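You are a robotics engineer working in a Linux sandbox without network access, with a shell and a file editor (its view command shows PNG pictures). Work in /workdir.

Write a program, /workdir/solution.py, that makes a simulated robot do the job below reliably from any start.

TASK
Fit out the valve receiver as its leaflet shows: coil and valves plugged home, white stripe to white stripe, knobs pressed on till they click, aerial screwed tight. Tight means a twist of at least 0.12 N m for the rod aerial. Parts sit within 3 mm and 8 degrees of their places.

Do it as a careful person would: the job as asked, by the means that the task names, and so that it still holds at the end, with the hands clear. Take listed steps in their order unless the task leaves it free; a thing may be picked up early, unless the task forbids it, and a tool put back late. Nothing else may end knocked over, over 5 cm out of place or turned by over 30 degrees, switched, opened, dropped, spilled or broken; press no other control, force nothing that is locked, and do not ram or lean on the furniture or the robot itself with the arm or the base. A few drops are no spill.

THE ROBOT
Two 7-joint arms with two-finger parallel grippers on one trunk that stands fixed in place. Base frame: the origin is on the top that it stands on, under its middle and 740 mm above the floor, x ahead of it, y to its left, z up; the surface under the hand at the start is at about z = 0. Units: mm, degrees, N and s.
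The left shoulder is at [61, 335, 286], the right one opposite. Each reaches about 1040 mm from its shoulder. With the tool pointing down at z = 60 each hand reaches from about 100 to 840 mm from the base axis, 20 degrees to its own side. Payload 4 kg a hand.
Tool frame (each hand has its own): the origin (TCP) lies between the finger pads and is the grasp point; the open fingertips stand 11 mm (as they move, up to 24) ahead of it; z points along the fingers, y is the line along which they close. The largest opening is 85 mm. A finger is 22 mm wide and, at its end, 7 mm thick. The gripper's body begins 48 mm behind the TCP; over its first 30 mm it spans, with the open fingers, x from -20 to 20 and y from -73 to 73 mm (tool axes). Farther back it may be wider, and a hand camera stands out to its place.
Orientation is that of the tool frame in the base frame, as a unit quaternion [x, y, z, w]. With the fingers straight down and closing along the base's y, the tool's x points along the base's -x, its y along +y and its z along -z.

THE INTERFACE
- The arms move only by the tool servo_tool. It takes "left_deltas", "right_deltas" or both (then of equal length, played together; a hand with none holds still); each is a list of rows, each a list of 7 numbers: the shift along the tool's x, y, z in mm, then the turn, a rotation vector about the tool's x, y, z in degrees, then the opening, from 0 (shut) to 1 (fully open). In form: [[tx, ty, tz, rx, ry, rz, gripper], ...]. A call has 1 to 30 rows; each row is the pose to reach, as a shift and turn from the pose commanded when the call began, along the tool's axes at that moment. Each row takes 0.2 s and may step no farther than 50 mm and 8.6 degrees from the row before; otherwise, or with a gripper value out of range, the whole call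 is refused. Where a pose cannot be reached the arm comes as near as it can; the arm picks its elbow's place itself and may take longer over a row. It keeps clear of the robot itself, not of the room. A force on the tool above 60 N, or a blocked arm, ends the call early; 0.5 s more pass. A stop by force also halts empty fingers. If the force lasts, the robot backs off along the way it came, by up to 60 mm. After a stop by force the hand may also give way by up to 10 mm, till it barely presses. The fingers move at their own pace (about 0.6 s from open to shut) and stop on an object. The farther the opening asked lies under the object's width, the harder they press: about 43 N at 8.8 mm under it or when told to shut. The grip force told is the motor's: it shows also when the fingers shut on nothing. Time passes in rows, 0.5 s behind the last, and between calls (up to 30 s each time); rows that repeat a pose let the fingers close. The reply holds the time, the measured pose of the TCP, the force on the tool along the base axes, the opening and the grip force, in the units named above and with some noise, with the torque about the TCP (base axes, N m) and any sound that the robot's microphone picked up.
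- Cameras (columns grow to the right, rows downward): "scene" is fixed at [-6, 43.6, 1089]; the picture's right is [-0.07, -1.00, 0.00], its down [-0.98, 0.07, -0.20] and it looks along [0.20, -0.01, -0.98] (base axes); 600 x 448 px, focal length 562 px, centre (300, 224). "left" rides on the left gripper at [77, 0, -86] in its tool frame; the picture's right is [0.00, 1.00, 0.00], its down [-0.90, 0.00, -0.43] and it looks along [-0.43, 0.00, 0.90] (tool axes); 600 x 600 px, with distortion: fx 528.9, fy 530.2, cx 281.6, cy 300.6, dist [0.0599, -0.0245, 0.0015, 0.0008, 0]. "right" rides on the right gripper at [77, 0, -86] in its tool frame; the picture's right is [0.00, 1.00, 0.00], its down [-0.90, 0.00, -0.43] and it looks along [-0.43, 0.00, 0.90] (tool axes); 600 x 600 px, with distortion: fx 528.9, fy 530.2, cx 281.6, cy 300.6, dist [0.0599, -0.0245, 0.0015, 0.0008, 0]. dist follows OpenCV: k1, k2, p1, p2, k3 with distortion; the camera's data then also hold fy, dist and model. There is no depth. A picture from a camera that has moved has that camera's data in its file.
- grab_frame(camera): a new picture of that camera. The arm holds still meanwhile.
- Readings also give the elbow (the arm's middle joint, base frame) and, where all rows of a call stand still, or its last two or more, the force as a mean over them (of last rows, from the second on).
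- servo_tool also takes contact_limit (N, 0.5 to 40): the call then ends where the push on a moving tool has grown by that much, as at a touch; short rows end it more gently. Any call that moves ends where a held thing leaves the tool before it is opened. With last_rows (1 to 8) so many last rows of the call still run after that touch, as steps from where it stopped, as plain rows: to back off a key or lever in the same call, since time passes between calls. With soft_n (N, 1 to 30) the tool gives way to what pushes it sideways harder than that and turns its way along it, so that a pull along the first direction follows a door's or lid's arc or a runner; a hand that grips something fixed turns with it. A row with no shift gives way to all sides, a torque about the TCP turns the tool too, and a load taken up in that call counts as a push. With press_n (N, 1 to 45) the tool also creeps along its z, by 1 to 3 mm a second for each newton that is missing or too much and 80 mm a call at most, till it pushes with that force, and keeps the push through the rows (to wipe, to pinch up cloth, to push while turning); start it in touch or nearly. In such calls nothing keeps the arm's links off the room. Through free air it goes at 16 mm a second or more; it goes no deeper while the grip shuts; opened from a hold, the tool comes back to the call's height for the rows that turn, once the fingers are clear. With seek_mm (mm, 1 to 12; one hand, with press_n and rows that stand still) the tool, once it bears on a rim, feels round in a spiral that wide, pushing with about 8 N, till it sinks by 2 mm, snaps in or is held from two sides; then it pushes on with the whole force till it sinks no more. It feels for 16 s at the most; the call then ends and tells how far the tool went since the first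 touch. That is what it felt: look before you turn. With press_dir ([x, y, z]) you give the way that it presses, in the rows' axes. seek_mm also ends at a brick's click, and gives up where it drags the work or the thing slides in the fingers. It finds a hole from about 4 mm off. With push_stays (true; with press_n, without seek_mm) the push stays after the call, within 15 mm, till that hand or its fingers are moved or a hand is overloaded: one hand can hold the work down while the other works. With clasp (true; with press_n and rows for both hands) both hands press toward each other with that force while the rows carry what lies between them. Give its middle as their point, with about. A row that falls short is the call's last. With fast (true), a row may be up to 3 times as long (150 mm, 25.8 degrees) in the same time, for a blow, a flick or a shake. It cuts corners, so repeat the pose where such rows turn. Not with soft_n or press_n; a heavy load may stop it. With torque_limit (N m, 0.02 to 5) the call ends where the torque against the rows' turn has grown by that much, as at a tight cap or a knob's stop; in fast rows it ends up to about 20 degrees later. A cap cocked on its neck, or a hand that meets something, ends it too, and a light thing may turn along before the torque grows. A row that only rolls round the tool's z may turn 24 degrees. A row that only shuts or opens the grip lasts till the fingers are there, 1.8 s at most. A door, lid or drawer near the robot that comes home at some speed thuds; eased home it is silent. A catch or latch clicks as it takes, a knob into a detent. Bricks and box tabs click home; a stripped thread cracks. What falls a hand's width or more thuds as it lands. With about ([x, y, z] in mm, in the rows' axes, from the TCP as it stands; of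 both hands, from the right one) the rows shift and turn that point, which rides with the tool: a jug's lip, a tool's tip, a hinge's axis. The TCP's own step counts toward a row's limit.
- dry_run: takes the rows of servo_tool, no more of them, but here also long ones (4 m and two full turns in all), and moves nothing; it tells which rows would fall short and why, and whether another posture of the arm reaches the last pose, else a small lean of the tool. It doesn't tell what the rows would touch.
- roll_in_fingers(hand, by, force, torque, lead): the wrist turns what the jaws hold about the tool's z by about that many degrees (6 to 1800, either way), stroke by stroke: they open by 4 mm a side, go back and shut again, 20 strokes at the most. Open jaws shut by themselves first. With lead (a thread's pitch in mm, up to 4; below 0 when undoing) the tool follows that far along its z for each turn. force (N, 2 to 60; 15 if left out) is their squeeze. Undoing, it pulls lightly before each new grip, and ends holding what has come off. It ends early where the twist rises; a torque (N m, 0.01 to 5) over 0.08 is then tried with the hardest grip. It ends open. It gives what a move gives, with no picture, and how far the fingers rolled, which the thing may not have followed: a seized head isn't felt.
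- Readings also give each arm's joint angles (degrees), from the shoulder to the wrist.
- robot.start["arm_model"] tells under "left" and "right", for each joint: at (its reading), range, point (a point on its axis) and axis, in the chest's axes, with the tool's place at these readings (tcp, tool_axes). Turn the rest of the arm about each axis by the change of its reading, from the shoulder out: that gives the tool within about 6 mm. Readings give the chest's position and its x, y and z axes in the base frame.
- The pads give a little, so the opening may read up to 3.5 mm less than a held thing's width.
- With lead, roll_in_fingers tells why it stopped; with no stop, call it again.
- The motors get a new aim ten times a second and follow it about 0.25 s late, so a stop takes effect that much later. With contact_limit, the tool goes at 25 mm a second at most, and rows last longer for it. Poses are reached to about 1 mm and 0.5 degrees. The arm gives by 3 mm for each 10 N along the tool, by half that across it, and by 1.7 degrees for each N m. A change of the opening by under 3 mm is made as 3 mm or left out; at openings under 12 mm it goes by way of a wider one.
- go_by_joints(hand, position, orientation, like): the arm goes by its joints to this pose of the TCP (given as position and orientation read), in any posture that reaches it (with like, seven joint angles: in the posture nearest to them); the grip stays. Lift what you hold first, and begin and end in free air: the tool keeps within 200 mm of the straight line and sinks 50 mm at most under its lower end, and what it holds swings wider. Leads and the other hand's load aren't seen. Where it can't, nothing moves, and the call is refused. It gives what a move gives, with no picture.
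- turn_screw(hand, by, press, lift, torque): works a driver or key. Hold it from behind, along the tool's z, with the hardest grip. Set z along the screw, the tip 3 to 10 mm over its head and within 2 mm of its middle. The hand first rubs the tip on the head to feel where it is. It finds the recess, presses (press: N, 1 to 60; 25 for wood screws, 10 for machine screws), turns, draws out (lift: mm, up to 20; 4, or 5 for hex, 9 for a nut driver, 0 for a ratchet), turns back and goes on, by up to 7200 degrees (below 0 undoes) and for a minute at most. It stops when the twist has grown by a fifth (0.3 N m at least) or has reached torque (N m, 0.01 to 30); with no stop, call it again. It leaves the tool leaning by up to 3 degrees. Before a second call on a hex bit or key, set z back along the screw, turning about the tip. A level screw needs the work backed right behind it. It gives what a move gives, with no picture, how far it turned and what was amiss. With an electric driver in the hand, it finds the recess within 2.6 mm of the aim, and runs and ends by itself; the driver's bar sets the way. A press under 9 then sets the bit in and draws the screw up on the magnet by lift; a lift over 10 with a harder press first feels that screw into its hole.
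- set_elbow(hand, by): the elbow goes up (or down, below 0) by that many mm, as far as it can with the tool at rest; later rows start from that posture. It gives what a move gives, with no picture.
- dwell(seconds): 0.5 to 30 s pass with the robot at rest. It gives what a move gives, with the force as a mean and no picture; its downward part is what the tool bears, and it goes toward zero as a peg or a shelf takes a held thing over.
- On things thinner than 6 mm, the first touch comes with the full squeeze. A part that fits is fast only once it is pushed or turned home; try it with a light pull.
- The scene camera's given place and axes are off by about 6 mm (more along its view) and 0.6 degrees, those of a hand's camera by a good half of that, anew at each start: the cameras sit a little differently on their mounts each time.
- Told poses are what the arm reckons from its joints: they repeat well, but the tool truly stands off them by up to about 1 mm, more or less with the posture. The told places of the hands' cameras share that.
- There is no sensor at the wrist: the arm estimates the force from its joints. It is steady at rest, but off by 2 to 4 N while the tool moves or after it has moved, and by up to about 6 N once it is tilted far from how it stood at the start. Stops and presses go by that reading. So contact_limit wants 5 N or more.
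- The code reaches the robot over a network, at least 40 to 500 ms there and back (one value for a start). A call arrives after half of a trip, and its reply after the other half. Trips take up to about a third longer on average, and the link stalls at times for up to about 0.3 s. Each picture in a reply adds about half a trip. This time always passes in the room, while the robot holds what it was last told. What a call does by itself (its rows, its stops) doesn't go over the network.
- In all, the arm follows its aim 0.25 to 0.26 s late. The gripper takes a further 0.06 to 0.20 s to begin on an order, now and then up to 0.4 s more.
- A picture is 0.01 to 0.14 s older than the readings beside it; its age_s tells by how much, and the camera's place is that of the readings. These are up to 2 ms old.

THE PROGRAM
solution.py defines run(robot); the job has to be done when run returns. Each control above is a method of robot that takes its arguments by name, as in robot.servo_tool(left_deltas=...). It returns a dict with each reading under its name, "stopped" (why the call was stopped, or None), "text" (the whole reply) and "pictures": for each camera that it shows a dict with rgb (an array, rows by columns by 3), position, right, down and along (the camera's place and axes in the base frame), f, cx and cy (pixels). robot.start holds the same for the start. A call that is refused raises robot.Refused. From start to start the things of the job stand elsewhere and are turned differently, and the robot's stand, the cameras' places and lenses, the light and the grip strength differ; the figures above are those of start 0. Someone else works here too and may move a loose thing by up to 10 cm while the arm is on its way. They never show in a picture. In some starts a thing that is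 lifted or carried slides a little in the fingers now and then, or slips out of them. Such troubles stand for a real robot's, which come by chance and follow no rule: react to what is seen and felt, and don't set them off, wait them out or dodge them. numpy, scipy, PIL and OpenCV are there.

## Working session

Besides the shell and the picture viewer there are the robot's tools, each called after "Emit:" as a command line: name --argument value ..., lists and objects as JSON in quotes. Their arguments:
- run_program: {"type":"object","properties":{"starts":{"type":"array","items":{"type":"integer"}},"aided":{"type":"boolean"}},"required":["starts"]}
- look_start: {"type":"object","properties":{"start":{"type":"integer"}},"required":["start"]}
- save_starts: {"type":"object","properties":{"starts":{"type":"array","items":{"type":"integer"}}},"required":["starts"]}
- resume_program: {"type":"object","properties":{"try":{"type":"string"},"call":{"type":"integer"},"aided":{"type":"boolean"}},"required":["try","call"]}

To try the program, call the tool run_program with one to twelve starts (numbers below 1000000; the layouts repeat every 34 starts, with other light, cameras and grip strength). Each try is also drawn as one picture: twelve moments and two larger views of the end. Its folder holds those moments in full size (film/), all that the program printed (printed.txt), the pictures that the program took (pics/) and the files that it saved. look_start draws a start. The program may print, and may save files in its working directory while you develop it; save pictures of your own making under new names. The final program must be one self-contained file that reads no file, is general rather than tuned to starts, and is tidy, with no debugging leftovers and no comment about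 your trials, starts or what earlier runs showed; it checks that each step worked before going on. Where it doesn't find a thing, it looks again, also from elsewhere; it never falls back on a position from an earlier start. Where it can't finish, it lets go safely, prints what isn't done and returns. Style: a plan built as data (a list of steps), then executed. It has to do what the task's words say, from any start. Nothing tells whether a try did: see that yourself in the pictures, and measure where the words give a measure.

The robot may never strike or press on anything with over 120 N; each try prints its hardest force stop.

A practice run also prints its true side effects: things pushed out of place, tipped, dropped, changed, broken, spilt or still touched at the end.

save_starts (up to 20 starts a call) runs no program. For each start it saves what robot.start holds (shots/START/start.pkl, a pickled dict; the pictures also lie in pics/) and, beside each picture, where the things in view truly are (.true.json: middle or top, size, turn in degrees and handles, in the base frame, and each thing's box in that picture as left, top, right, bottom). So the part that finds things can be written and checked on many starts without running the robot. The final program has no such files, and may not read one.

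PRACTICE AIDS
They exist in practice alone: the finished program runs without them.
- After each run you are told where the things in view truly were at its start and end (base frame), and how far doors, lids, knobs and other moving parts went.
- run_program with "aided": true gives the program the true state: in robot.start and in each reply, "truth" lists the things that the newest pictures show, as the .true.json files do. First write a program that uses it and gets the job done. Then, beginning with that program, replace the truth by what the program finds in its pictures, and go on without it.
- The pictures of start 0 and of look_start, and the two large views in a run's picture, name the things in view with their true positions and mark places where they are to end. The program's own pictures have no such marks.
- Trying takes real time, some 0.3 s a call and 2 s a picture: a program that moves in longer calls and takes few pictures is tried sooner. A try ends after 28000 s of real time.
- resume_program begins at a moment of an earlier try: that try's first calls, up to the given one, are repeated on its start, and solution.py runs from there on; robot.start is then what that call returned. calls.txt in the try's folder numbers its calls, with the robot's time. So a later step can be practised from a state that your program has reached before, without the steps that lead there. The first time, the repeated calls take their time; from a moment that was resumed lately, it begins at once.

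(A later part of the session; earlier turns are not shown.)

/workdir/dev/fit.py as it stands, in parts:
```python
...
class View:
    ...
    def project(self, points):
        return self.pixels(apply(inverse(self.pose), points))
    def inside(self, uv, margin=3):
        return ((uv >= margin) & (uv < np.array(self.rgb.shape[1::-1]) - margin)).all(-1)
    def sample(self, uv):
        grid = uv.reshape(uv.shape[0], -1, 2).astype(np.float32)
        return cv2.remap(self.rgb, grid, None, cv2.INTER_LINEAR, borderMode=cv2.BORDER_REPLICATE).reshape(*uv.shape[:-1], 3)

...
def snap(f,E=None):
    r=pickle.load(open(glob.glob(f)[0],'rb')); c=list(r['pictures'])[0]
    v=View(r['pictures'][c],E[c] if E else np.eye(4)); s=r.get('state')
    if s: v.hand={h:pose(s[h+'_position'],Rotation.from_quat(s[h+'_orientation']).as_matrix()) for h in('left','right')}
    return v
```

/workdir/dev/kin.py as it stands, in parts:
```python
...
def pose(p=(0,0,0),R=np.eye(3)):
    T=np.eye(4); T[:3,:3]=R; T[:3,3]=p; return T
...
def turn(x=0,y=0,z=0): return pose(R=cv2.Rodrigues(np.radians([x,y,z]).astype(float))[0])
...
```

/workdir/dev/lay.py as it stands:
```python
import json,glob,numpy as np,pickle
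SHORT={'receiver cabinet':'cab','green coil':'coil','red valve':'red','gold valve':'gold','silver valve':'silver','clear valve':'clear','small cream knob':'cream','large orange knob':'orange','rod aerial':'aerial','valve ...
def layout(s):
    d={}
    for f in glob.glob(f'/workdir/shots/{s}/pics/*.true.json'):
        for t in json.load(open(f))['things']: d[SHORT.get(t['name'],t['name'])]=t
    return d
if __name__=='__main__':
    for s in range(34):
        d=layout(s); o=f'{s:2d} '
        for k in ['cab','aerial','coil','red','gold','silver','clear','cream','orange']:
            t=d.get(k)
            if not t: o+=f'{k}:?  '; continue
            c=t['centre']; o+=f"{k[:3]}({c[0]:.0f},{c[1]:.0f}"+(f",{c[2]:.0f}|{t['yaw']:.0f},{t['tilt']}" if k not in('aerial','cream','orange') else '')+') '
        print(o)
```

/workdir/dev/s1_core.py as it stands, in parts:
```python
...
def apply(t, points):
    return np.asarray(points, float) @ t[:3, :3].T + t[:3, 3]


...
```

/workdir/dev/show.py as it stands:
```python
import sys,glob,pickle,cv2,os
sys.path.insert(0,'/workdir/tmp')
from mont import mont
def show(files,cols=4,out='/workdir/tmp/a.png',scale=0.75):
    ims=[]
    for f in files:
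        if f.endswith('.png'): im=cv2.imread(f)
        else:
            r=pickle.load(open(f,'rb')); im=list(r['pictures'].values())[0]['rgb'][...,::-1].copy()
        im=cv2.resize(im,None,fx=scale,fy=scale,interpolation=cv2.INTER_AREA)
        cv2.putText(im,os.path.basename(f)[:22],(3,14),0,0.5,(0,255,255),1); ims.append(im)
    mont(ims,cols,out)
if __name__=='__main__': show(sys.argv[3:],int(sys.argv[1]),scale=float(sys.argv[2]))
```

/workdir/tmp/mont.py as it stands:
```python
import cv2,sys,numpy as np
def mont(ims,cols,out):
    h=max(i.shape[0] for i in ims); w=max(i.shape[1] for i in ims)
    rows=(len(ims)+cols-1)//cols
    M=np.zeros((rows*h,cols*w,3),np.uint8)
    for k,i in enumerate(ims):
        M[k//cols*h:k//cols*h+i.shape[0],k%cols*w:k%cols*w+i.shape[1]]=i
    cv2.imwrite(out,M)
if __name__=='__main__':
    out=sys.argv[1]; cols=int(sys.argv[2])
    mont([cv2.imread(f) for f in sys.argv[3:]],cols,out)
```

Emit:
run_program --starts '[0,1,2,3,4,5,6,7,8,9,10,11]' --aided true

```text
start 0: the program ran to its end; ended at 70 s after 20 calls; force stops 0; side effects: none; picture: runs/016_start0/film.png
truly, at the start (base frame, mm): receiver cabinet middle [239.0, -116.0, 46.0], turned 170.0 degrees; green coil middle [420.0, -230.0, 25.0], turned 116.0 degrees; red valve middle [202.0, 335.0, 24.0], turned -22.0 degrees; gold valve middle [321.0, -365.0, 24.0], turned -178.0 degrees; silver valve middle [374.0, 271.0, 26.0], turned -101.0 degrees; clear valve middle [295.0, 285.0, 28.0], turned 54.0 degrees; small cream knob middle [454.0, 221.0, 19.0], turned 24.0 degrees; large orange knob middle [413.0, -357.0, 19.0], turned 14.0 degrees; rod aerial middle [231.0, -281.0, 88.0], turned 90.0 degrees; valve receiver leaflet middle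 [591.0, -51.0, 133.0], turned -89.0 degrees; beige work board middle [311.0, -36.0, 17.0], turned -90.0 degrees
truly, at the end (base frame, mm): receiver cabinet middle [239.0, -116.0, 46.0], turned 170.0 degrees; green coil middle [420.0, -230.0, 25.0], turned 116.0 degrees; red valve middle [202.0, 335.0, 24.0], turned -22.0 degrees; gold valve middle [321.0, -365.0, 24.0], turned -178.0 degrees; small cream knob middle [454.0, 221.0, 19.0], turned 24.0 degrees; large orange knob middle [413.0, -357.0, 19.0], turned 14.0 degrees; rod aerial middle [231.0, -281.0, 88.0], turned 90.0 degrees; beige work board middle [311.0, -36.0, 17.0], turned -90.0 degrees; valve receiver leaflet middle [591.0, -51.0, 133.0], turned -89.0 degrees
plan [  9.3 -28.1   0.  116.    4.3  67.  -10. ]
plan [ 48.2 -19.6   0.  112.   19.8  71.  -52. ]
plan [ 48.8  -1.    0.  118.9  -0.   62.1 110.9]
plan [ 48.8  -1.    0.  118.9  -0.   62.1   1. ]
plan [  48.8   -1.     0.   118.9   -0.    62.1 -109.1]
plan [-46.8 -20.7   0.  112.7 -19.4  71.   50.4]
plan [ 67.5  -1.3   0.   98.2  24.4  74.3 -72.4]
plan [  68.6   27.1    0.    81.7   -0.    71.2 -109.6]
plan [68.6 27.1  0.  81.7 -0.  71.2  0.4]
plan [ 68.6  27.    0.   81.7  -0.   71.2 110.4]

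start 1: the program ran to its end; ended at 72 s after 20 calls; force stops 0; side effects: none; picture: runs/016_start1/film.png
truly, at the start (base frame, mm): receiver cabinet middle [294.0, 42.0, 49.0], turned 88.0 degrees; green coil middle [378.0, -382.0, 22.0], turned -165.0 degrees; red valve middle [153.0, -45.0, 24.0], turned 12.0 degrees; gold valve middle [323.0, -307.0, 24.0], turned 32.0 degrees; silver valve middle [275.0, 366.0, 26.0], turned -157.0 degrees; clear valve middle [378.0, 309.0, 28.0], turned -73.0 degrees; small cream knob middle [433.0, 201.0, 19.0], turned 28.0 degrees; large orange knob middle [425.0, -280.0, 19.0], turned -3.0 degrees; rod aerial middle [231.0, -231.0, 88.0], turned 90.0 degrees; valve receiver leaflet middle [588.0, -35.0, 133.0], turned -90.0 degrees; beige work board middle [311.0, 14.0, 17.0], turned -90.0 degrees
truly, at the end (base frame, mm): receiver cabinet middle [294.0, 42.0, 49.0], turned 88.0 degrees; green coil middle [378.0, -382.0, 22.0], turned -165.0 degrees; red valve middle [153.0, -45.0, 24.0], turned 12.0 degrees; gold valve middle [323.0, -307.0, 24.0], turned 32.0 degrees; clear valve middle [378.0, 309.0, 28.0], turned -73.0 degrees; small cream knob middle [433.0, 201.0, 19.0], turned 28.0 degrees; large orange knob middle [425.0, -280.0, 19.0], turned -3.0 degrees; rod aerial middle [231.0, -231.0, 88.0], turned 90.0 degrees; beige work board middle [311.0, 14.0, 17.0], turned -90.0 degrees; valve receiver leaflet middle [588.0, -35.0, 133.0], turned -90.0 degrees
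plan [  9.2 -28.1   0.  116.    4.3  67.   -9.9]
plan [ 48.3 -19.5   0.  112.   19.8  71.1 -52. ]
plan [ 58.8  20.1   0.   92.6  -0.   67.3 110.5]
plan [58.8 20.1  0.  92.6 -0.  67.3  0.5]
plan [  58.8   20.1    0.    92.6   -0.    67.3 -109.5]
plan [-46.8 -20.7   0.  112.6 -19.4  71.   50.4]
plan [ 67.5  -1.4   0.   98.2  24.4  74.3 -72.4]
plan [  51.9   11.3    0.   105.     0.    63.8 -109.3]
plan [ 51.9  11.3   0.  105.    0.   63.8   0.7]
plan [ 51.9  11.3   0.  104.9   0.   63.8 110.7]

start 2: the program ran to its end; ended at 74 s after 20 calls; force stops 0; side effects: none; picture: runs/016_start2/film.png
truly, at the start (base frame, mm): receiver cabinet middle [273.0, -54.0, 46.0], turned 3.0 degrees; green coil middle [315.0, -384.0, 25.0], turned -85.0 degrees; red valve middle [230.0, 121.0, 24.0], turned 60.0 degrees; gold valve middle [386.0, -424.0, 24.0], turned -170.0 degrees; silver valve middle [397.0, 268.0, 26.0], turned 112.0 degrees; clear valve middle [500.0, 91.0, 27.0], turned -61.0 degrees; small cream knob middle [295.0, 232.0, 19.0], turned -56.0 degrees; large orange knob middle [506.0, -361.0, 19.0], turned -128.0 degrees; rod aerial middle [281.0, -331.0, 88.0], turned 90.0 degrees; valve receiver leaflet middle [637.0, -100.0, 133.0], turned -90.0 degrees; beige work board middle [361.0, -86.0, 17.0], turned -90.0 degrees
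truly, at the end (base frame, mm): receiver cabinet middle [273.0, -54.0, 46.0], turned 3.0 degrees; green coil middle [315.0, -384.0, 25.0], turned -85.0 degrees; red valve middle [230.0, 121.0, 24.0], turned 60.0 degrees; gold valve middle [386.0, -424.0, 24.0], turned -170.0 degrees; clear valve middle [500.0, 91.0, 27.0], turned -61.0 degrees; small cream knob middle [295.0, 232.0, 19.0], turned -56.0 degrees; large orange knob middle [506.0, -361.0, 19.0], turned -128.0 degrees; rod aerial middle [281.0, -331.0, 88.0], turned 90.0 degrees; beige work board middle [361.0, -86.0, 17.0], turned -90.0 degrees; valve receiver leaflet middle [637.0, -100.0, 133.0], turned -90.0 degrees
plan [  9.3 -28.    0.  115.9   4.3  67.  -10.1]
plan [ 48.1 -19.6   0.  112.   19.8  71.  -51.9]
plan [ 53.1  10.3   0.  106.2  -0.   63.5 110.7]
plan [ 53.1  10.3   0.  106.2  -0.   63.5   0.7]
plan [  53.1   10.3    0.   106.2   -0.    63.5 -109.3]
plan [-46.8 -20.6   0.  112.6 -19.4  71.   50.4]
plan [ 67.5  -1.3   0.   98.2  24.4  74.2 -72.4]
plan [  60.2   19.6    0.    93.4    0.    67.  -109.5]
plan [60.2 19.6  0.  93.4  0.  67.   0.5]
plan [ 60.2  19.6   0.   93.4   0.   67.  110.5]

start 3: the program ran to its end; ended at 68 s after 20 calls; force stops 0; side effects: none; picture: runs/016_start3/film.png
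truly, at the start (base frame, mm): receiver cabinet middle [266.0, 64.0, 46.0], turned 13.0 degrees; green coil middle [507.0, -241.0, 25.0], turned -22.0 degrees; red valve middle [193.0, 272.0, 24.0], turned -23.0 degrees; gold valve middle [445.0, -314.0, 24.0], turned -114.0 degrees; silver valve middle [484.0, 96.0, 26.0], turned 109.0 degrees; clear valve middle [447.0, 356.0, 28.0], turned 70.0 degrees; small cream knob middle [371.0, 315.0, 19.0], turned -166.0 degrees; large orange knob middle [474.0, -94.0, 19.0], turned -168.0 degrees; rod aerial middle [281.0, -231.0, 88.0], turned 90.0 degrees; beige work board middle [361.0, 14.0, 17.0], turned -90.0 degrees; valve receiver leaflet middle [647.0, 27.0, 133.0], turned -90.0 degrees
truly, at the end (base frame, mm): receiver cabinet middle [266.0, 64.0, 46.0], turned 13.0 degrees; green coil middle [507.0, -241.0, 25.0], turned -22.0 degrees; red valve middle [193.0, 272.0, 24.0], turned -23.0 degrees; gold valve middle [445.0, -314.0, 24.0], turned -114.0 degrees; silver valve middle [484.0, 96.0, 26.0], turned 109.0 degrees; clear valve middle [447.0, 356.0, 28.0], turned 70.0 degrees; small cream knob middle [371.0, 315.0, 19.0], turned -166.0 degrees; large orange knob middle [474.0, -94.0, 19.0], turned -168.0 degrees; rod aerial middle [281.0, -231.0, 88.0], turned 90.0 degrees; beige work board middle [361.0, 14.0, 17.0], turned -90.0 degrees; valve receiver leaflet middle [647.0, 27.0, 133.0], turned -90.0 degrees; folded yellow t-shirt middle [117.0, -605.0, 31.0], turned -89.0 degrees
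plan [  9.2 -28.1   0.  116.    4.3  67.  -10. ]
plan [ 48.2 -19.6   0.  112.   19.8  71.1 -52. ]
plan [ 63.1  22.3   0.   89.2   0.   68.4 110.4]
plan [63.1 22.3  0.  89.2  0.  68.4  0.4]
plan [  63.1   22.3    0.    89.2    0.    68.4 -109.5]
plan [-46.8 -20.7   0.  112.7 -19.4  71.   50.4]
plan [ 67.5  -1.3   0.   98.2  24.4  74.3 -72.4]
plan [  51.3    6.5    0.   110.8    0.    62.7 -109.2]
plan [ 51.3   6.6   0.  110.8   0.   62.7   0.8]
plan [ 51.3   6.5   0.  110.8   0.   62.7 110.8]

start 4: the program ran to its end; ended at 71 s after 20 calls; force stops 0; side effects: none; picture: runs/016_start4/film.png
truly, at the start (base frame, mm): receiver cabinet middle [328.0, -68.0, 49.0], turned -93.0 degrees; green coil middle [442.0, -110.0, 25.0], turned 3.0 degrees; red valve middle [206.0, 26.0, 24.0], turned -160.0 degrees; gold valve middle [230.0, -374.0, 24.0], turned 89.0 degrees; silver valve middle [455.0, 211.0, 26.0], turned 45.0 degrees; clear valve middle [331.0, 300.0, 26.0], turned 28.0 degrees; small cream knob middle [416.0, 266.0, 19.0], turned -67.0 degrees; large orange knob middle [393.0, -395.0, 19.0], turned 22.0 degrees; rod aerial middle [224.0, -307.0, 88.0], turned 87.0 degrees; valve receiver leaflet middle [639.0, -85.0, 133.0], turned -87.0 degrees; beige work board middle [318.0, -68.0, 17.0], turned -93.0 degrees
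truly, at the end (base frame, mm): receiver cabinet middle [328.0, -68.0, 49.0], turned -93.0 degrees; green coil middle [442.0, -110.0, 25.0], turned 3.0 degrees; red valve middle [206.0, 26.0, 24.0], turned -160.0 degrees; gold valve middle [230.0, -374.0, 24.0], turned 89.0 degrees; silver valve middle [455.0, 211.0, 26.0], turned 45.0 degrees; clear valve middle [331.0, 300.0, 26.0], turned 28.0 degrees; large orange knob middle [393.0, -395.0, 19.0], turned 22.0 degrees; rod aerial middle [224.0, -307.0, 88.0], turned 87.0 degrees; beige work board middle [318.0, -68.0, 17.0], turned -93.0 degrees; valve receiver leaflet middle [639.0, -85.0, 133.0], turned -87.0 degrees
plan [  9.2 -28.1   0.  115.9   4.3  67.1 -10. ]
plan [ 48.3 -19.6   0.  112.   19.8  71.1 -52. ]
plan [ 43.1  13.4   0.  102.1  -0.   64.5 110.7]
plan [ 43.1  13.4   0.  102.1  -0.   64.5   0.7]
plan [  43.1   13.4    0.   102.1   -0.    64.5 -109.3]
plan [-46.9 -20.7   0.  112.6 -19.4  71.1  50.5]
plan [ 67.6  -1.3   0.   98.2  24.4  74.3 -72.4]
plan [  55.    26.6    0.    82.4    0.    71.  -109.5]
plan [55.  26.6  0.  82.4  0.  71.   0.5]
plan [ 55.   26.6   0.   82.4   0.   71.  110.5]

start 5: the program ran to its end; ended at 73 s after 20 calls; force stops 0; side effects: none; picture: runs/016_start5/film.png
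truly, at the start (base frame, mm): receiver cabinet middle [234.0, -64.0, 49.0], turned -95.0 degrees; green coil middle [250.0, -344.0, 25.0], turned -103.0 degrees; red valve middle [193.0, 283.0, 24.0], turned 125.0 degrees; gold valve middle [434.0, -314.0, 24.0], turned 129.0 degrees; silver valve middle [435.0, 20.0, 26.0], turned -97.0 degrees; clear valve middle [376.0, 286.0, 28.0], turned 73.0 degrees; small cream knob middle [277.0, 281.0, 19.0], turned 132.0 degrees; large orange knob middle [341.0, -349.0, 19.0], turned 49.0 degrees; rod aerial middle [231.0, -281.0, 88.0], turned 90.0 degrees; valve receiver leaflet middle [599.0, -45.0, 133.0], turned -90.0 degrees; beige work board middle [311.0, -36.0, 17.0], turned -90.0 degrees
truly, at the end (base frame, mm): receiver cabinet middle [234.0, -64.0, 49.0], turned -95.0 degrees; green coil middle [250.0, -344.0, 25.0], turned -103.0 degrees; red valve middle [193.0, 283.0, 24.0], turned 125.0 degrees; gold valve middle [434.0, -314.0, 24.0], turned 129.0 degrees; silver valve middle [435.0, 20.0, 26.0], turned -97.0 degrees; clear valve middle [376.0, 286.0, 28.0], turned 73.0 degrees; small cream knob middle [277.0, 281.0, 19.0], turned 132.0 degrees; large orange knob middle [341.0, -349.0, 19.0], turned 49.0 degrees; rod aerial middle [231.0, -281.0, 88.0], turned 90.0 degrees; beige work board middle [311.0, -36.0, 17.0], turned -90.0 degrees; valve receiver leaflet middle [599.0, -45.0, 133.0], turned -90.0 degrees
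plan [  9.2 -28.1   0.  115.9   4.3  67.  -10. ]
plan [ 48.2 -19.6   0.  112.   19.8  71.  -51.9]
plan [ 55.    6.    0.  111.4   0.   62.6 110.8]
plan [ 55.    6.    0.  111.4   0.   62.6   0.8]
plan [  55.     6.     0.   111.5    0.    62.6 -109.2]
plan [-46.9 -20.6   0.  112.6 -19.4  71.   50.4]
plan [ 67.5  -1.3   0.   98.2  24.4  74.3 -72.4]
plan [  64.8   20.2    0.    92.4   -0.    67.4 -109.5]
plan [64.8 20.2  0.  92.4 -0.  67.4  0.5]
plan [ 64.8  20.2   0.   92.4  -0.   67.4 110.5]

start 6: the program ran to its end; ended at 71 s after 20 calls; force stops 0; side effects: none; picture: runs/016_start6/film.png
truly, at the start (base frame, mm): receiver cabinet middle [283.0, -45.0, 49.0], turned -87.0 degrees; green coil middle [495.0, -163.0, 25.0], turned -62.0 degrees; red valve middle [197.0, 156.0, 24.0], turned -115.0 degrees; gold valve middle [500.0, -347.0, 24.0], turned -37.0 degrees; silver valve middle [395.0, 64.0, 26.0], turned 21.0 degrees; clear valve middle [519.0, 187.0, 28.0], turned 17.0 degrees; small cream knob middle [482.0, 237.0, 19.0], turned 2.0 degrees; large orange knob middle [298.0, -443.0, 19.0], turned -98.0 degrees; rod aerial middle [281.0, -331.0, 88.0], turned 90.0 degrees; valve receiver leaflet middle [644.0, -105.0, 133.0], turned -91.0 degrees; beige work board middle [361.0, -86.0, 17.0], turned -90.0 degrees
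truly, at the end (base frame, mm): receiver cabinet middle [283.0, -45.0, 49.0], turned -87.0 degrees; green coil middle [495.0, -163.0, 25.0], turned -62.0 degrees; red valve middle [197.0, 156.0, 24.0], turned -115.0 degrees; gold valve middle [500.0, -347.0, 24.0], turned -37.0 degrees; silver valve middle [395.0, 64.0, 26.0], turned 21.0 degrees; clear valve middle [519.0, 187.0, 28.0], turned 17.0 degrees; large orange knob middle [298.0, -443.0, 19.0], turned -98.0 degrees; rod aerial middle [281.0, -331.0, 88.0], turned 90.0 degrees; beige work board middle [361.0, -86.0, 17.0], turned -90.0 degrees; valve receiver leaflet middle [644.0, -105.0, 133.0], turned -91.0 degrees
plan [  9.3 -28.1   0.  116.    4.3  67.  -10.1]
plan [ 48.2 -19.6   0.  112.   19.8  71.  -52. ]
plan [ 50.6  11.8   0.  104.3   0.   63.9 110.7]
plan [ 50.6  11.8   0.  104.3   0.   63.9   0.7]
plan [  50.6   11.8    0.   104.3    0.    63.9 -109.3]
plan [-46.8 -20.7   0.  112.7 -19.4  71.   50.4]
plan [ 67.6  -1.3   0.   98.2  24.4  74.3 -72.4]
plan [  58.    20.9    0.    91.4    0.    67.7 -109.5]
plan [57.9 20.9  0.  91.4  0.  67.7  0.5]
plan [ 58.   20.9   0.   91.4   0.   67.7 110.5]

start 7: the program ran to its end; ended at 70 s after 20 calls; force stops 0; side effects: none; picture: runs/016_start7/film.png
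truly, at the start (base frame, mm): receiver cabinet middle [285.0, 49.0, 49.0], turned 97.0 degrees; green coil middle [451.0, -276.0, 25.0], turned 128.0 degrees; red valve middle [198.0, 329.0, 24.0], turned 10.0 degrees; gold valve middle [479.0, -106.0, 24.0], turned 55.0 degrees; silver valve middle [468.0, 302.0, 26.0], turned -55.0 degrees; clear valve middle [398.0, 208.0, 28.0], turned -110.0 degrees; small cream knob middle [491.0, 212.0, 19.0], turned -36.0 degrees; large orange knob middle [395.0, -333.0, 19.0], turned 6.0 degrees; rod aerial middle [281.0, -231.0, 88.0], turned 90.0 degrees; beige work board middle [361.0, 14.0, 17.0], turned -90.0 degrees; valve receiver leaflet middle [643.0, 105.0, 133.0], turned -89.0 degrees
truly, at the end (base frame, mm): receiver cabinet middle [285.0, 49.0, 49.0], turned 97.0 degrees; green coil middle [451.0, -276.0, 25.0], turned 128.0 degrees; red valve middle [198.0, 329.0, 24.0], turned 10.0 degrees; gold valve middle [479.0, -106.0, 24.0], turned 55.0 degrees; silver valve middle [468.0, 302.0, 26.0], turned -55.0 degrees; clear valve middle [398.0, 208.0, 28.0], turned -110.0 degrees; small cream knob middle [491.0, 212.0, 19.0], turned -36.0 degrees; large orange knob middle [395.0, -333.0, 19.0], turned 6.0 degrees; rod aerial middle [281.0, -231.0, 88.0], turned 90.0 degrees; beige work board middle [361.0, 14.0, 17.0], turned -90.0 degrees; valve receiver leaflet middle [643.0, 105.0, 133.0], turned -89.0 degrees; folded yellow t-shirt middle [117.0, -605.0, 31.0], turned -89.0 degrees
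plan [  9.3 -28.1   0.  116.    4.3  67.  -10.1]
plan [ 48.2 -19.6   0.  112.1  19.8  71.  -52. ]
plan [ 60.1  20.1   0.   92.6  -0.   67.3 110.5]
plan [60.2 20.1  0.  92.6 -0.  67.3  0.5]
plan [  60.2   20.1    0.    92.6   -0.    67.3 -109.5]
plan [-46.8 -20.6   0.  112.7 -19.4  71.   50.4]
plan [ 67.5  -1.3   0.   98.2  24.4  74.2 -72.4]
plan [  52.5   10.1    0.   106.5   -0.    63.4 -109.3]
plan [ 52.5  10.1   0.  106.5  -0.   63.4   0.7]
plan [ 52.5  10.1   0.  106.5  -0.   63.4 110.7]

start 8: the program ran to its end; ended at 72 s after 20 calls; force stops 0; side effects: none; picture: runs/016_start8/film.png
truly, at the start (base frame, mm): receiver cabinet middle [306.0, 18.0, 46.0], turned -168.0 degrees; green coil middle [555.0, -350.0, 22.0], turned -96.0 degrees; red valve middle [243.0, 238.0, 24.0], turned -127.0 degrees; gold valve middle [486.0, -277.0, 24.0], turned 25.0 degrees; silver valve middle [482.0, -146.0, 26.0], turned -63.0 degrees; clear valve middle [495.0, 156.0, 28.0], turned 20.0 degrees; small cream knob middle [318.0, 292.0, 19.0], turned -36.0 degrees; large orange knob middle [324.0, -439.0, 19.0], turned -96.0 degrees; rod aerial middle [281.0, -331.0, 88.0], turned 90.0 degrees; valve receiver leaflet middle [643.0, -86.0, 133.0], turned -91.0 degrees; beige work board middle [361.0, -86.0, 17.0], turned -90.0 degrees
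truly, at the end (base frame, mm): receiver cabinet middle [306.0, 18.0, 46.0], turned -168.0 degrees; green coil middle [555.0, -350.0, 22.0], turned -96.0 degrees; red valve middle [243.0, 238.0, 24.0], turned -127.0 degrees; gold valve middle [486.0, -277.0, 24.0], turned 25.0 degrees; silver valve middle [482.0, -146.0, 26.0], turned -63.0 degrees; clear valve middle [495.0, 156.0, 28.0], turned 20.0 degrees; large orange knob middle [324.0, -439.0, 19.0], turned -96.0 degrees; rod aerial middle [281.0, -331.0, 88.0], turned 90.0 degrees; beige work board middle [361.0, -86.0, 17.0], turned -90.0 degrees; valve receiver leaflet middle [643.0, -86.0, 133.0], turned -91.0 degrees
plan [  9.4 -28.1   0.  115.9   4.4  67.  -10.2]
plan [ 48.2 -19.6   0.  112.   19.8  71.1 -51.9]
plan [ 53.6  18.2   0.   95.4   0.   66.4 110.6]
plan [53.5 18.2  0.  95.4  0.  66.4  0.6]
plan [  53.5   18.2    0.    95.4    0.    66.4 -109.4]
plan [-46.9 -20.6   0.  112.6 -19.4  71.   50.5]
plan [ 67.6  -1.3   0.   98.2  24.4  74.3 -72.4]
plan [  52.2   16.6    0.    97.8   -0.    65.7 -109.4]
plan [52.2 16.6  0.  97.8 -0.  65.7  0.6]
plan [ 52.2  16.6   0.   97.8  -0.   65.7 110.6]

start 9: the program ran to its end; ended at 72 s after 20 calls; force stops 0; side effects: none; picture: runs/016_start9/film.png
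truly, at the start (base frame, mm): receiver cabinet middle [360.0, -87.0, 49.0], turned 93.0 degrees; green coil middle [303.0, -443.0, 25.0], turned -176.0 degrees; red valve middle [208.0, 5.0, 24.0], turned 145.0 degrees; gold valve middle [356.0, -331.0, 61.0], turned -90.0 degrees; silver valve middle [491.0, 208.0, 26.0], turned 15.0 degrees; clear valve middle [361.0, 159.0, 70.0], turned -90.0 degrees; small cream knob middle [390.0, 261.0, 19.0], turned -142.0 degrees; large orange knob middle [385.0, -380.0, 19.0], turned 73.0 degrees; rod aerial middle [281.0, -331.0, 88.0], turned 90.0 degrees; valve receiver leaflet middle [640.0, -93.0, 133.0], turned -89.0 degrees; beige work board middle [361.0, -86.0, 17.0], turned -90.0 degrees
truly, at the end (base frame, mm): receiver cabinet middle [360.0, -87.0, 49.0], turned 93.0 degrees; green coil middle [303.0, -443.0, 25.0], turned -176.0 degrees; red valve middle [208.0, 5.0, 24.0], turned 145.0 degrees; gold valve middle [356.0, -331.0, 61.0], turned -90.0 degrees; silver valve middle [491.0, 208.0, 26.0], turned 15.0 degrees; large orange knob middle [385.0, -380.0, 19.0], turned 73.0 degrees; rod aerial middle [281.0, -331.0, 88.0], turned 90.0 degrees; beige work board middle [361.0, -86.0, 17.0], turned -90.0 degrees; valve receiver leaflet middle [640.0, -93.0, 133.0], turned -89.0 degrees
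plan [  9.3 -28.1   0.  115.9   4.3  67.  -10.1]
plan [ 48.3 -19.6   0.  112.   19.8  71.1 -52. ]
plan [ 39.7  13.    0.  102.7   0.   64.3 110.8]
plan [ 39.7  13.    0.  102.7   0.   64.3   0.8]
plan [  39.7   13.     0.   102.7    0.    64.3 -109.2]
plan [-46.8 -20.7   0.  112.6 -19.4  71.   50.4]
plan [ 67.5  -1.3   0.   98.2  24.4  74.3 -72.4]
plan [  55.1   29.6    0.    77.4    0.    73.  -109.5]
plan [55.1 29.6  0.  77.4  0.  73.   0.5]
plan [ 55.1  29.6   0.   77.5   0.   73.  110.5]

start 10: the program ran to its end; ended at 72 s after 20 calls; force stops 0; side effects: none; picture: runs/016_start10/film.png
truly, at the start (base frame, mm): receiver cabinet middle [296.0, -108.0, 49.0], turned 134.0 degrees; green coil middle [407.0, -288.0, 25.0], turned -23.0 degrees; red valve middle [205.0, 168.0, 24.0], turned 21.0 degrees; gold valve middle [420.0, -472.0, 24.0], turned 25.0 degrees; silver valve middle [472.0, 166.0, 26.0], turned -127.0 degrees; clear valve middle [404.0, 192.0, 28.0], turned 143.0 degrees; small cream knob middle [339.0, 239.0, 19.0], turned 126.0 degrees; large orange knob middle [296.0, -507.0, 19.0], turned -98.0 degrees; rod aerial middle [281.0, -381.0, 88.0], turned 90.0 degrees; valve receiver leaflet middle [639.0, -216.0, 133.0], turned -90.0 degrees; beige work board middle [361.0, -136.0, 17.0], turned -90.0 degrees
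truly, at the end (base frame, mm): receiver cabinet middle [296.0, -108.0, 49.0], turned 134.0 degrees; green coil middle [407.0, -288.0, 25.0], turned -23.0 degrees; red valve middle [205.0, 168.0, 24.0], turned 21.0 degrees; gold valve middle [420.0, -472.0, 24.0], turned 25.0 degrees; silver valve middle [472.0, 166.0, 26.0], turned -127.0 degrees; clear valve middle [404.0, 192.0, 28.0], turned 143.0 degrees; large orange knob middle [296.0, -507.0, 19.0], turned -98.0 degrees; rod aerial middle [281.0, -381.0, 88.0], turned 90.0 degrees; beige work board middle [361.0, -136.0, 17.0], turned -90.0 degrees; valve receiver leaflet middle [639.0, -216.0, 133.0], turned -90.0 degrees
plan [  9.3 -28.    0.  115.9   4.3  67.  -10.1]
plan [ 48.1 -19.6   0.  112.   19.8  71.  -51.9]
plan [ 42.9   4.8   0.  112.8   0.   62.4 111. ]
plan [ 42.9   4.8   0.  112.8   0.   62.4   0.9]
plan [  42.9    4.8    0.   112.7    0.    62.4 -109.1]
plan [-46.8 -20.6   0.  112.6 -19.4  71.   50.4]
plan [ 67.5  -1.3   0.   98.1  24.4  74.3 -72.4]
plan [  62.6   28.6    0.    79.2    0.    72.3 -109.6]
plan [62.6 28.6  0.  79.2  0.  72.3  0.4]
plan [ 62.6  28.6   0.   79.2   0.   72.3 110.4]

start 11: the program ran to its end; ended at 69 s after 20 calls; force stops 0; side effects: none; picture: runs/016_start11/film.png
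truly, at the start (base frame, mm): receiver cabinet middle [316.0, 29.0, 49.0], turned -69.0 degrees; green coil middle [470.0, -274.0, 25.0], turned 81.0 degrees; red valve middle [216.0, 305.0, 24.0], turned -151.0 degrees; gold valve middle [349.0, -396.0, 20.0], turned -127.0 degrees; silver valve middle [413.0, 327.0, 26.0], turned -115.0 degrees; clear valve middle [439.0, 375.0, 28.0], turned -83.0 degrees; small cream knob middle [511.0, 274.0, 19.0], turned -121.0 degrees; large orange knob middle [317.0, -294.0, 19.0], turned -153.0 degrees; rod aerial middle [281.0, -231.0, 88.0], turned 90.0 degrees; beige work board middle [361.0, 14.0, 17.0], turned -90.0 degrees; valve receiver leaflet middle [648.0, 13.0, 133.0], turned -90.0 degrees
truly, at the end (base frame, mm): receiver cabinet middle [316.0, 29.0, 49.0], turned -69.0 degrees; green coil middle [470.0, -274.0, 25.0], turned 81.0 degrees; red valve middle [216.0, 305.0, 24.0], turned -151.0 degrees; gold valve middle [349.0, -396.0, 20.0], turned -127.0 degrees; silver valve middle [413.0, 327.0, 26.0], turned -115.0 degrees; small cream knob middle [511.0, 274.0, 19.0], turned -121.0 degrees; large orange knob middle [317.0, -294.0, 19.0], turned -153.0 degrees; rod aerial middle [281.0, -231.0, 88.0], turned 90.0 degrees; beige work board middle [361.0, 14.0, 17.0], turned -90.0 degrees; valve receiver leaflet middle [648.0, 13.0, 133.0], turned -90.0 degrees; folded yellow t-shirt middle [117.0, -605.0, 31.0], turned -89.0 degrees
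plan [  9.2 -28.    0.  115.9   4.3  67.  -10. ]
plan [ 48.1 -19.6   0.  112.   19.8  71.  -51.8]
plan [ 53.6  22.    0.   89.8   0.   68.3 110.6]
plan [53.6 22.   0.  89.8  0.  68.3  0.6]
plan [  53.6   22.     0.    89.8    0.    68.2 -109.4]
plan [-46.8 -20.6   0.  112.6 -19.4  71.   50.4]
plan [ 67.5  -1.3   0.   98.2  24.4  74.3 -72.3]
plan [  48.    15.6    0.    99.1   -0.    65.3 -109.3]
plan [48.  15.6  0.  99.1 -0.  65.3  0.7]
plan [ 48.1  15.6   0.   99.1  -0.   65.3 110.7]
```

```bash
cd /workdir; python dev/show.py 4 0.8 $(for s in 1 7 10; do ls runs/016_start$s/snap*sur.pkl; done)
```

```text
(no output)
```

View /workdir/tmp/a.png

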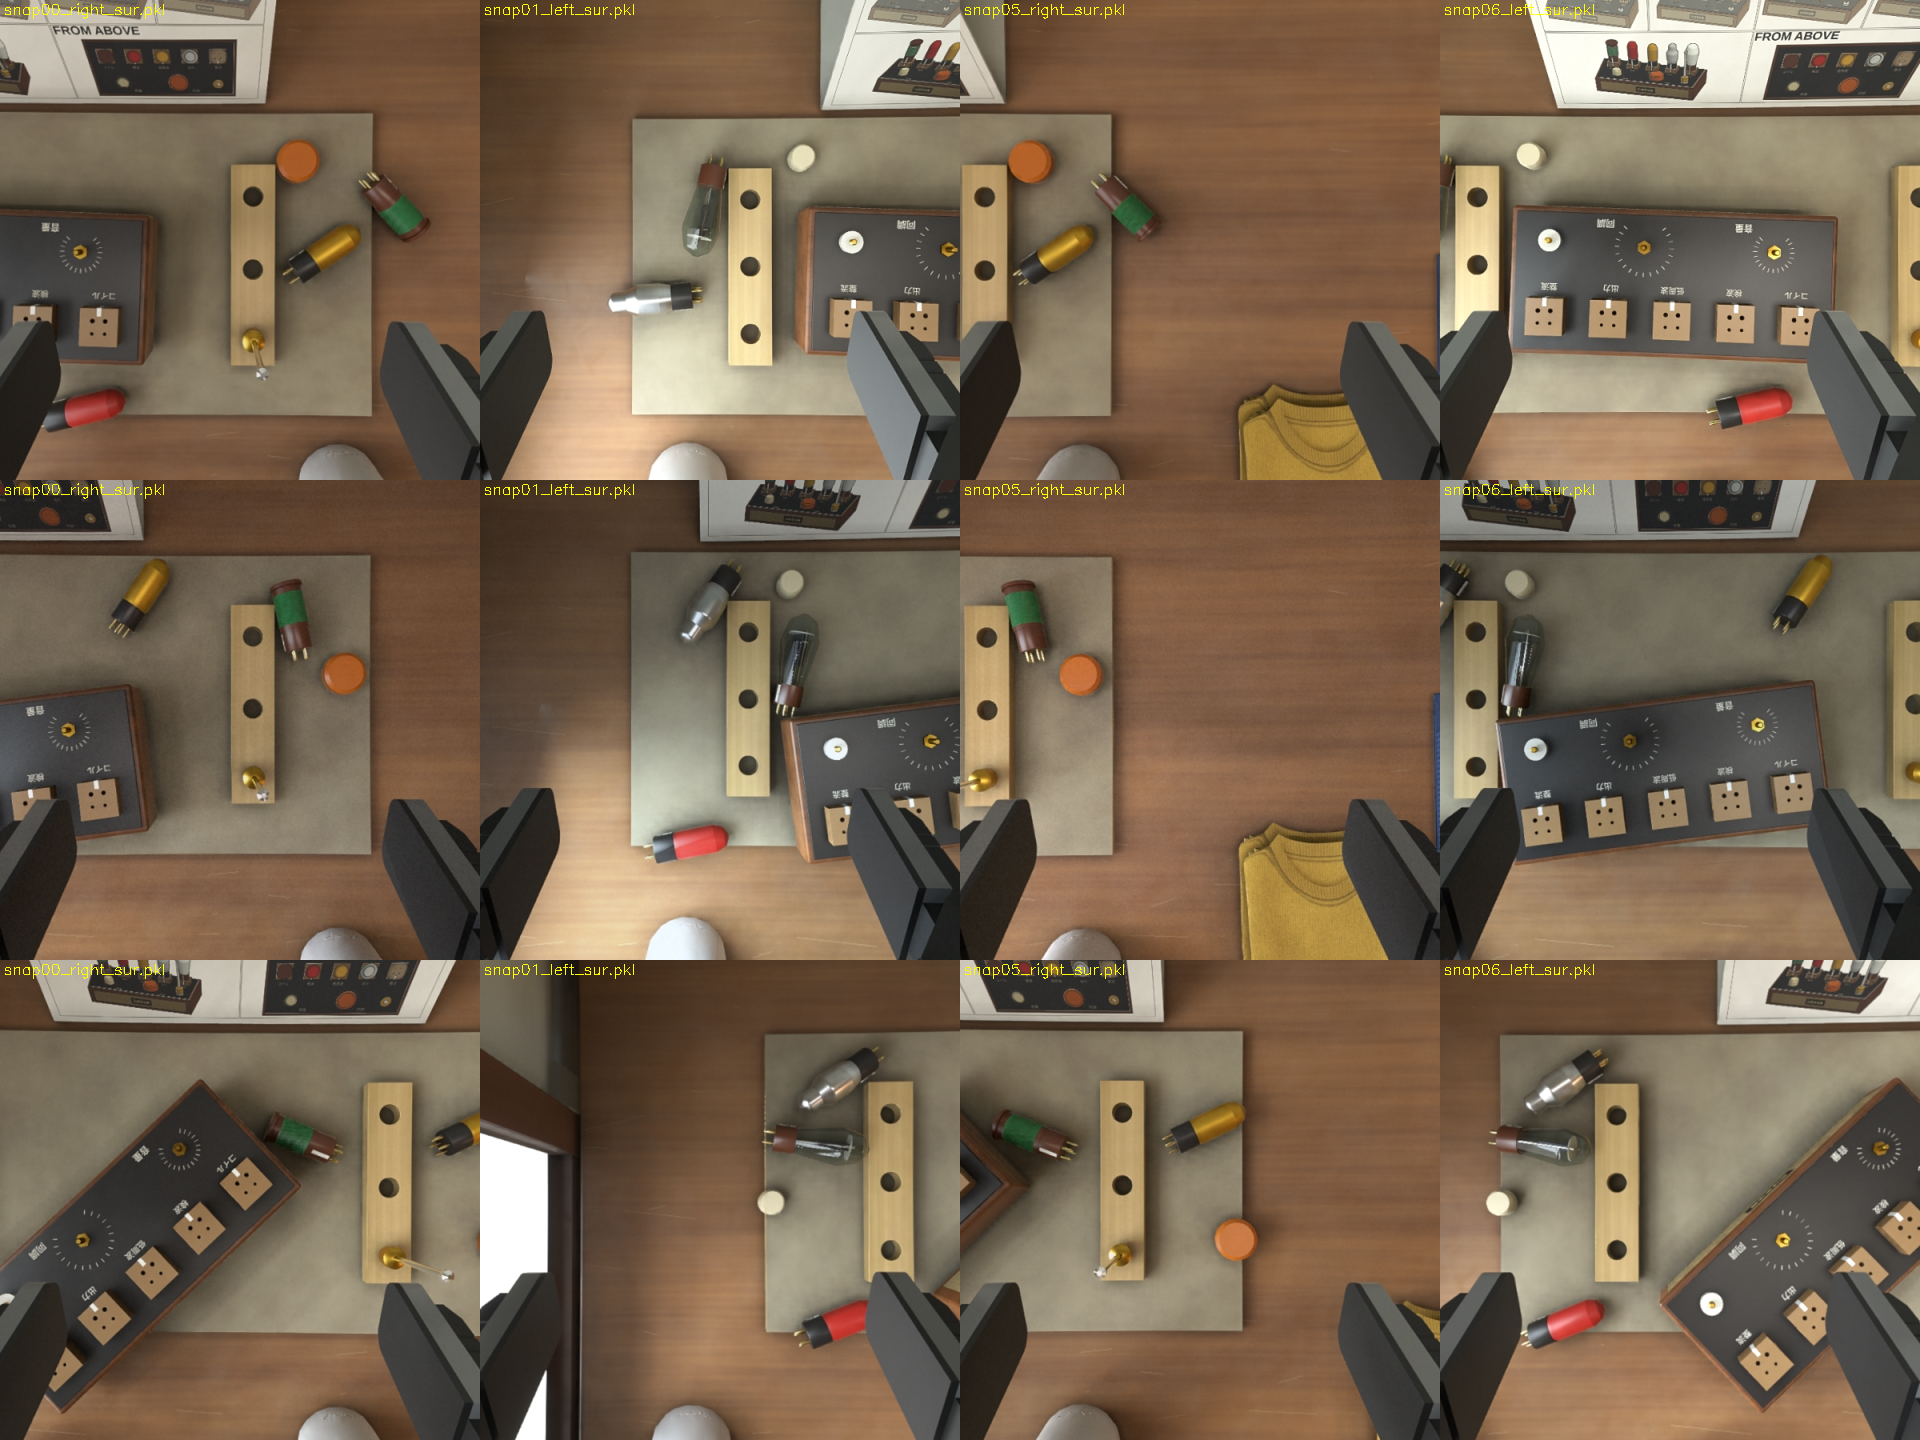

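```bash
cd /workdir && python - <<'E'
import sys; sys.path.insert(0,'dev')
from fit import *
from lay import *
# average ortho in board frame
acc=[];acc2=[]
for s in range(12):
    d=layout(s); b=d['board']; B=pose([*b['centre'][:2],0])@turn(z=b['yaw']+90)
    for f in sorted(glob.glob(f'runs/016_start{s}/snap*sur.pkl')):
        v=snap(f)
        Y,X=np.meshgrid(np.arange(420,-420,-.5),np.arange(220,-220,-.5))
        uv=v.project(apply(B,np.stack([X,Y,0*X+25],-1))); im=v.sample(uv); im[~v.inside(uv)]=np.nan
        im[uv[...,1]>380]=np.nan
        acc.append(im.astype(np.float16))
m=np.nan_to_num(np.nanmedian(np.array(acc)[:, :, :].astype(np.float32)[:,::1],0)).astype(np.uint8)[...,::-1].copy() if 0 else None
A=np.array(acc); m=np.zeros(A.shape[1:],np.uint8)
import warnings; warnings.simplefilter('ignore')
for i in range(0,A.shape[1],40): m[i:i+40]=np.nan_to_num(np.nanmedian(A[:,i:i+40].astype(np.float32),0))
m=m[...,::-1].copy()
for y in range(-400,401,20): cv2.line(m,((420-y)*2,0),((420-y)*2,10),(0,255,255)); cv2.putText(m,str(y),((420-y)*2-14,22),0,0.35,(0,255,255))
for x in range(-200,201,20): cv2.line(m,(0,(220-x)*2),(10,(220-x)*2),(0,255,255)); cv2.putText(m,str(x),(12,(220-x)*2+4),0,0.35,(0,255,255))
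cv2.imwrite('tmp/a.png',m)
g=m.astype(float).sum(2)
for nm,l,c0 in(('rackL y',g[500:540,250:450].mean(0),lambda i:420-(i+250)/2),('rackR y',g[500:540,1230:1430].mean(0),lambda i:420-(i+1230)/2),('rack x',g[150:750,310:320].mean(1),lambda i:220-(i+150)/2)):
    d=np.gradient(l); print(nm,c0(d.argmax()),c0(d.argmin()))
E
```

```text
rackL y 268.5 221.5
rackR y -218.0 -267.0
rack x -94.0 -95.5
```

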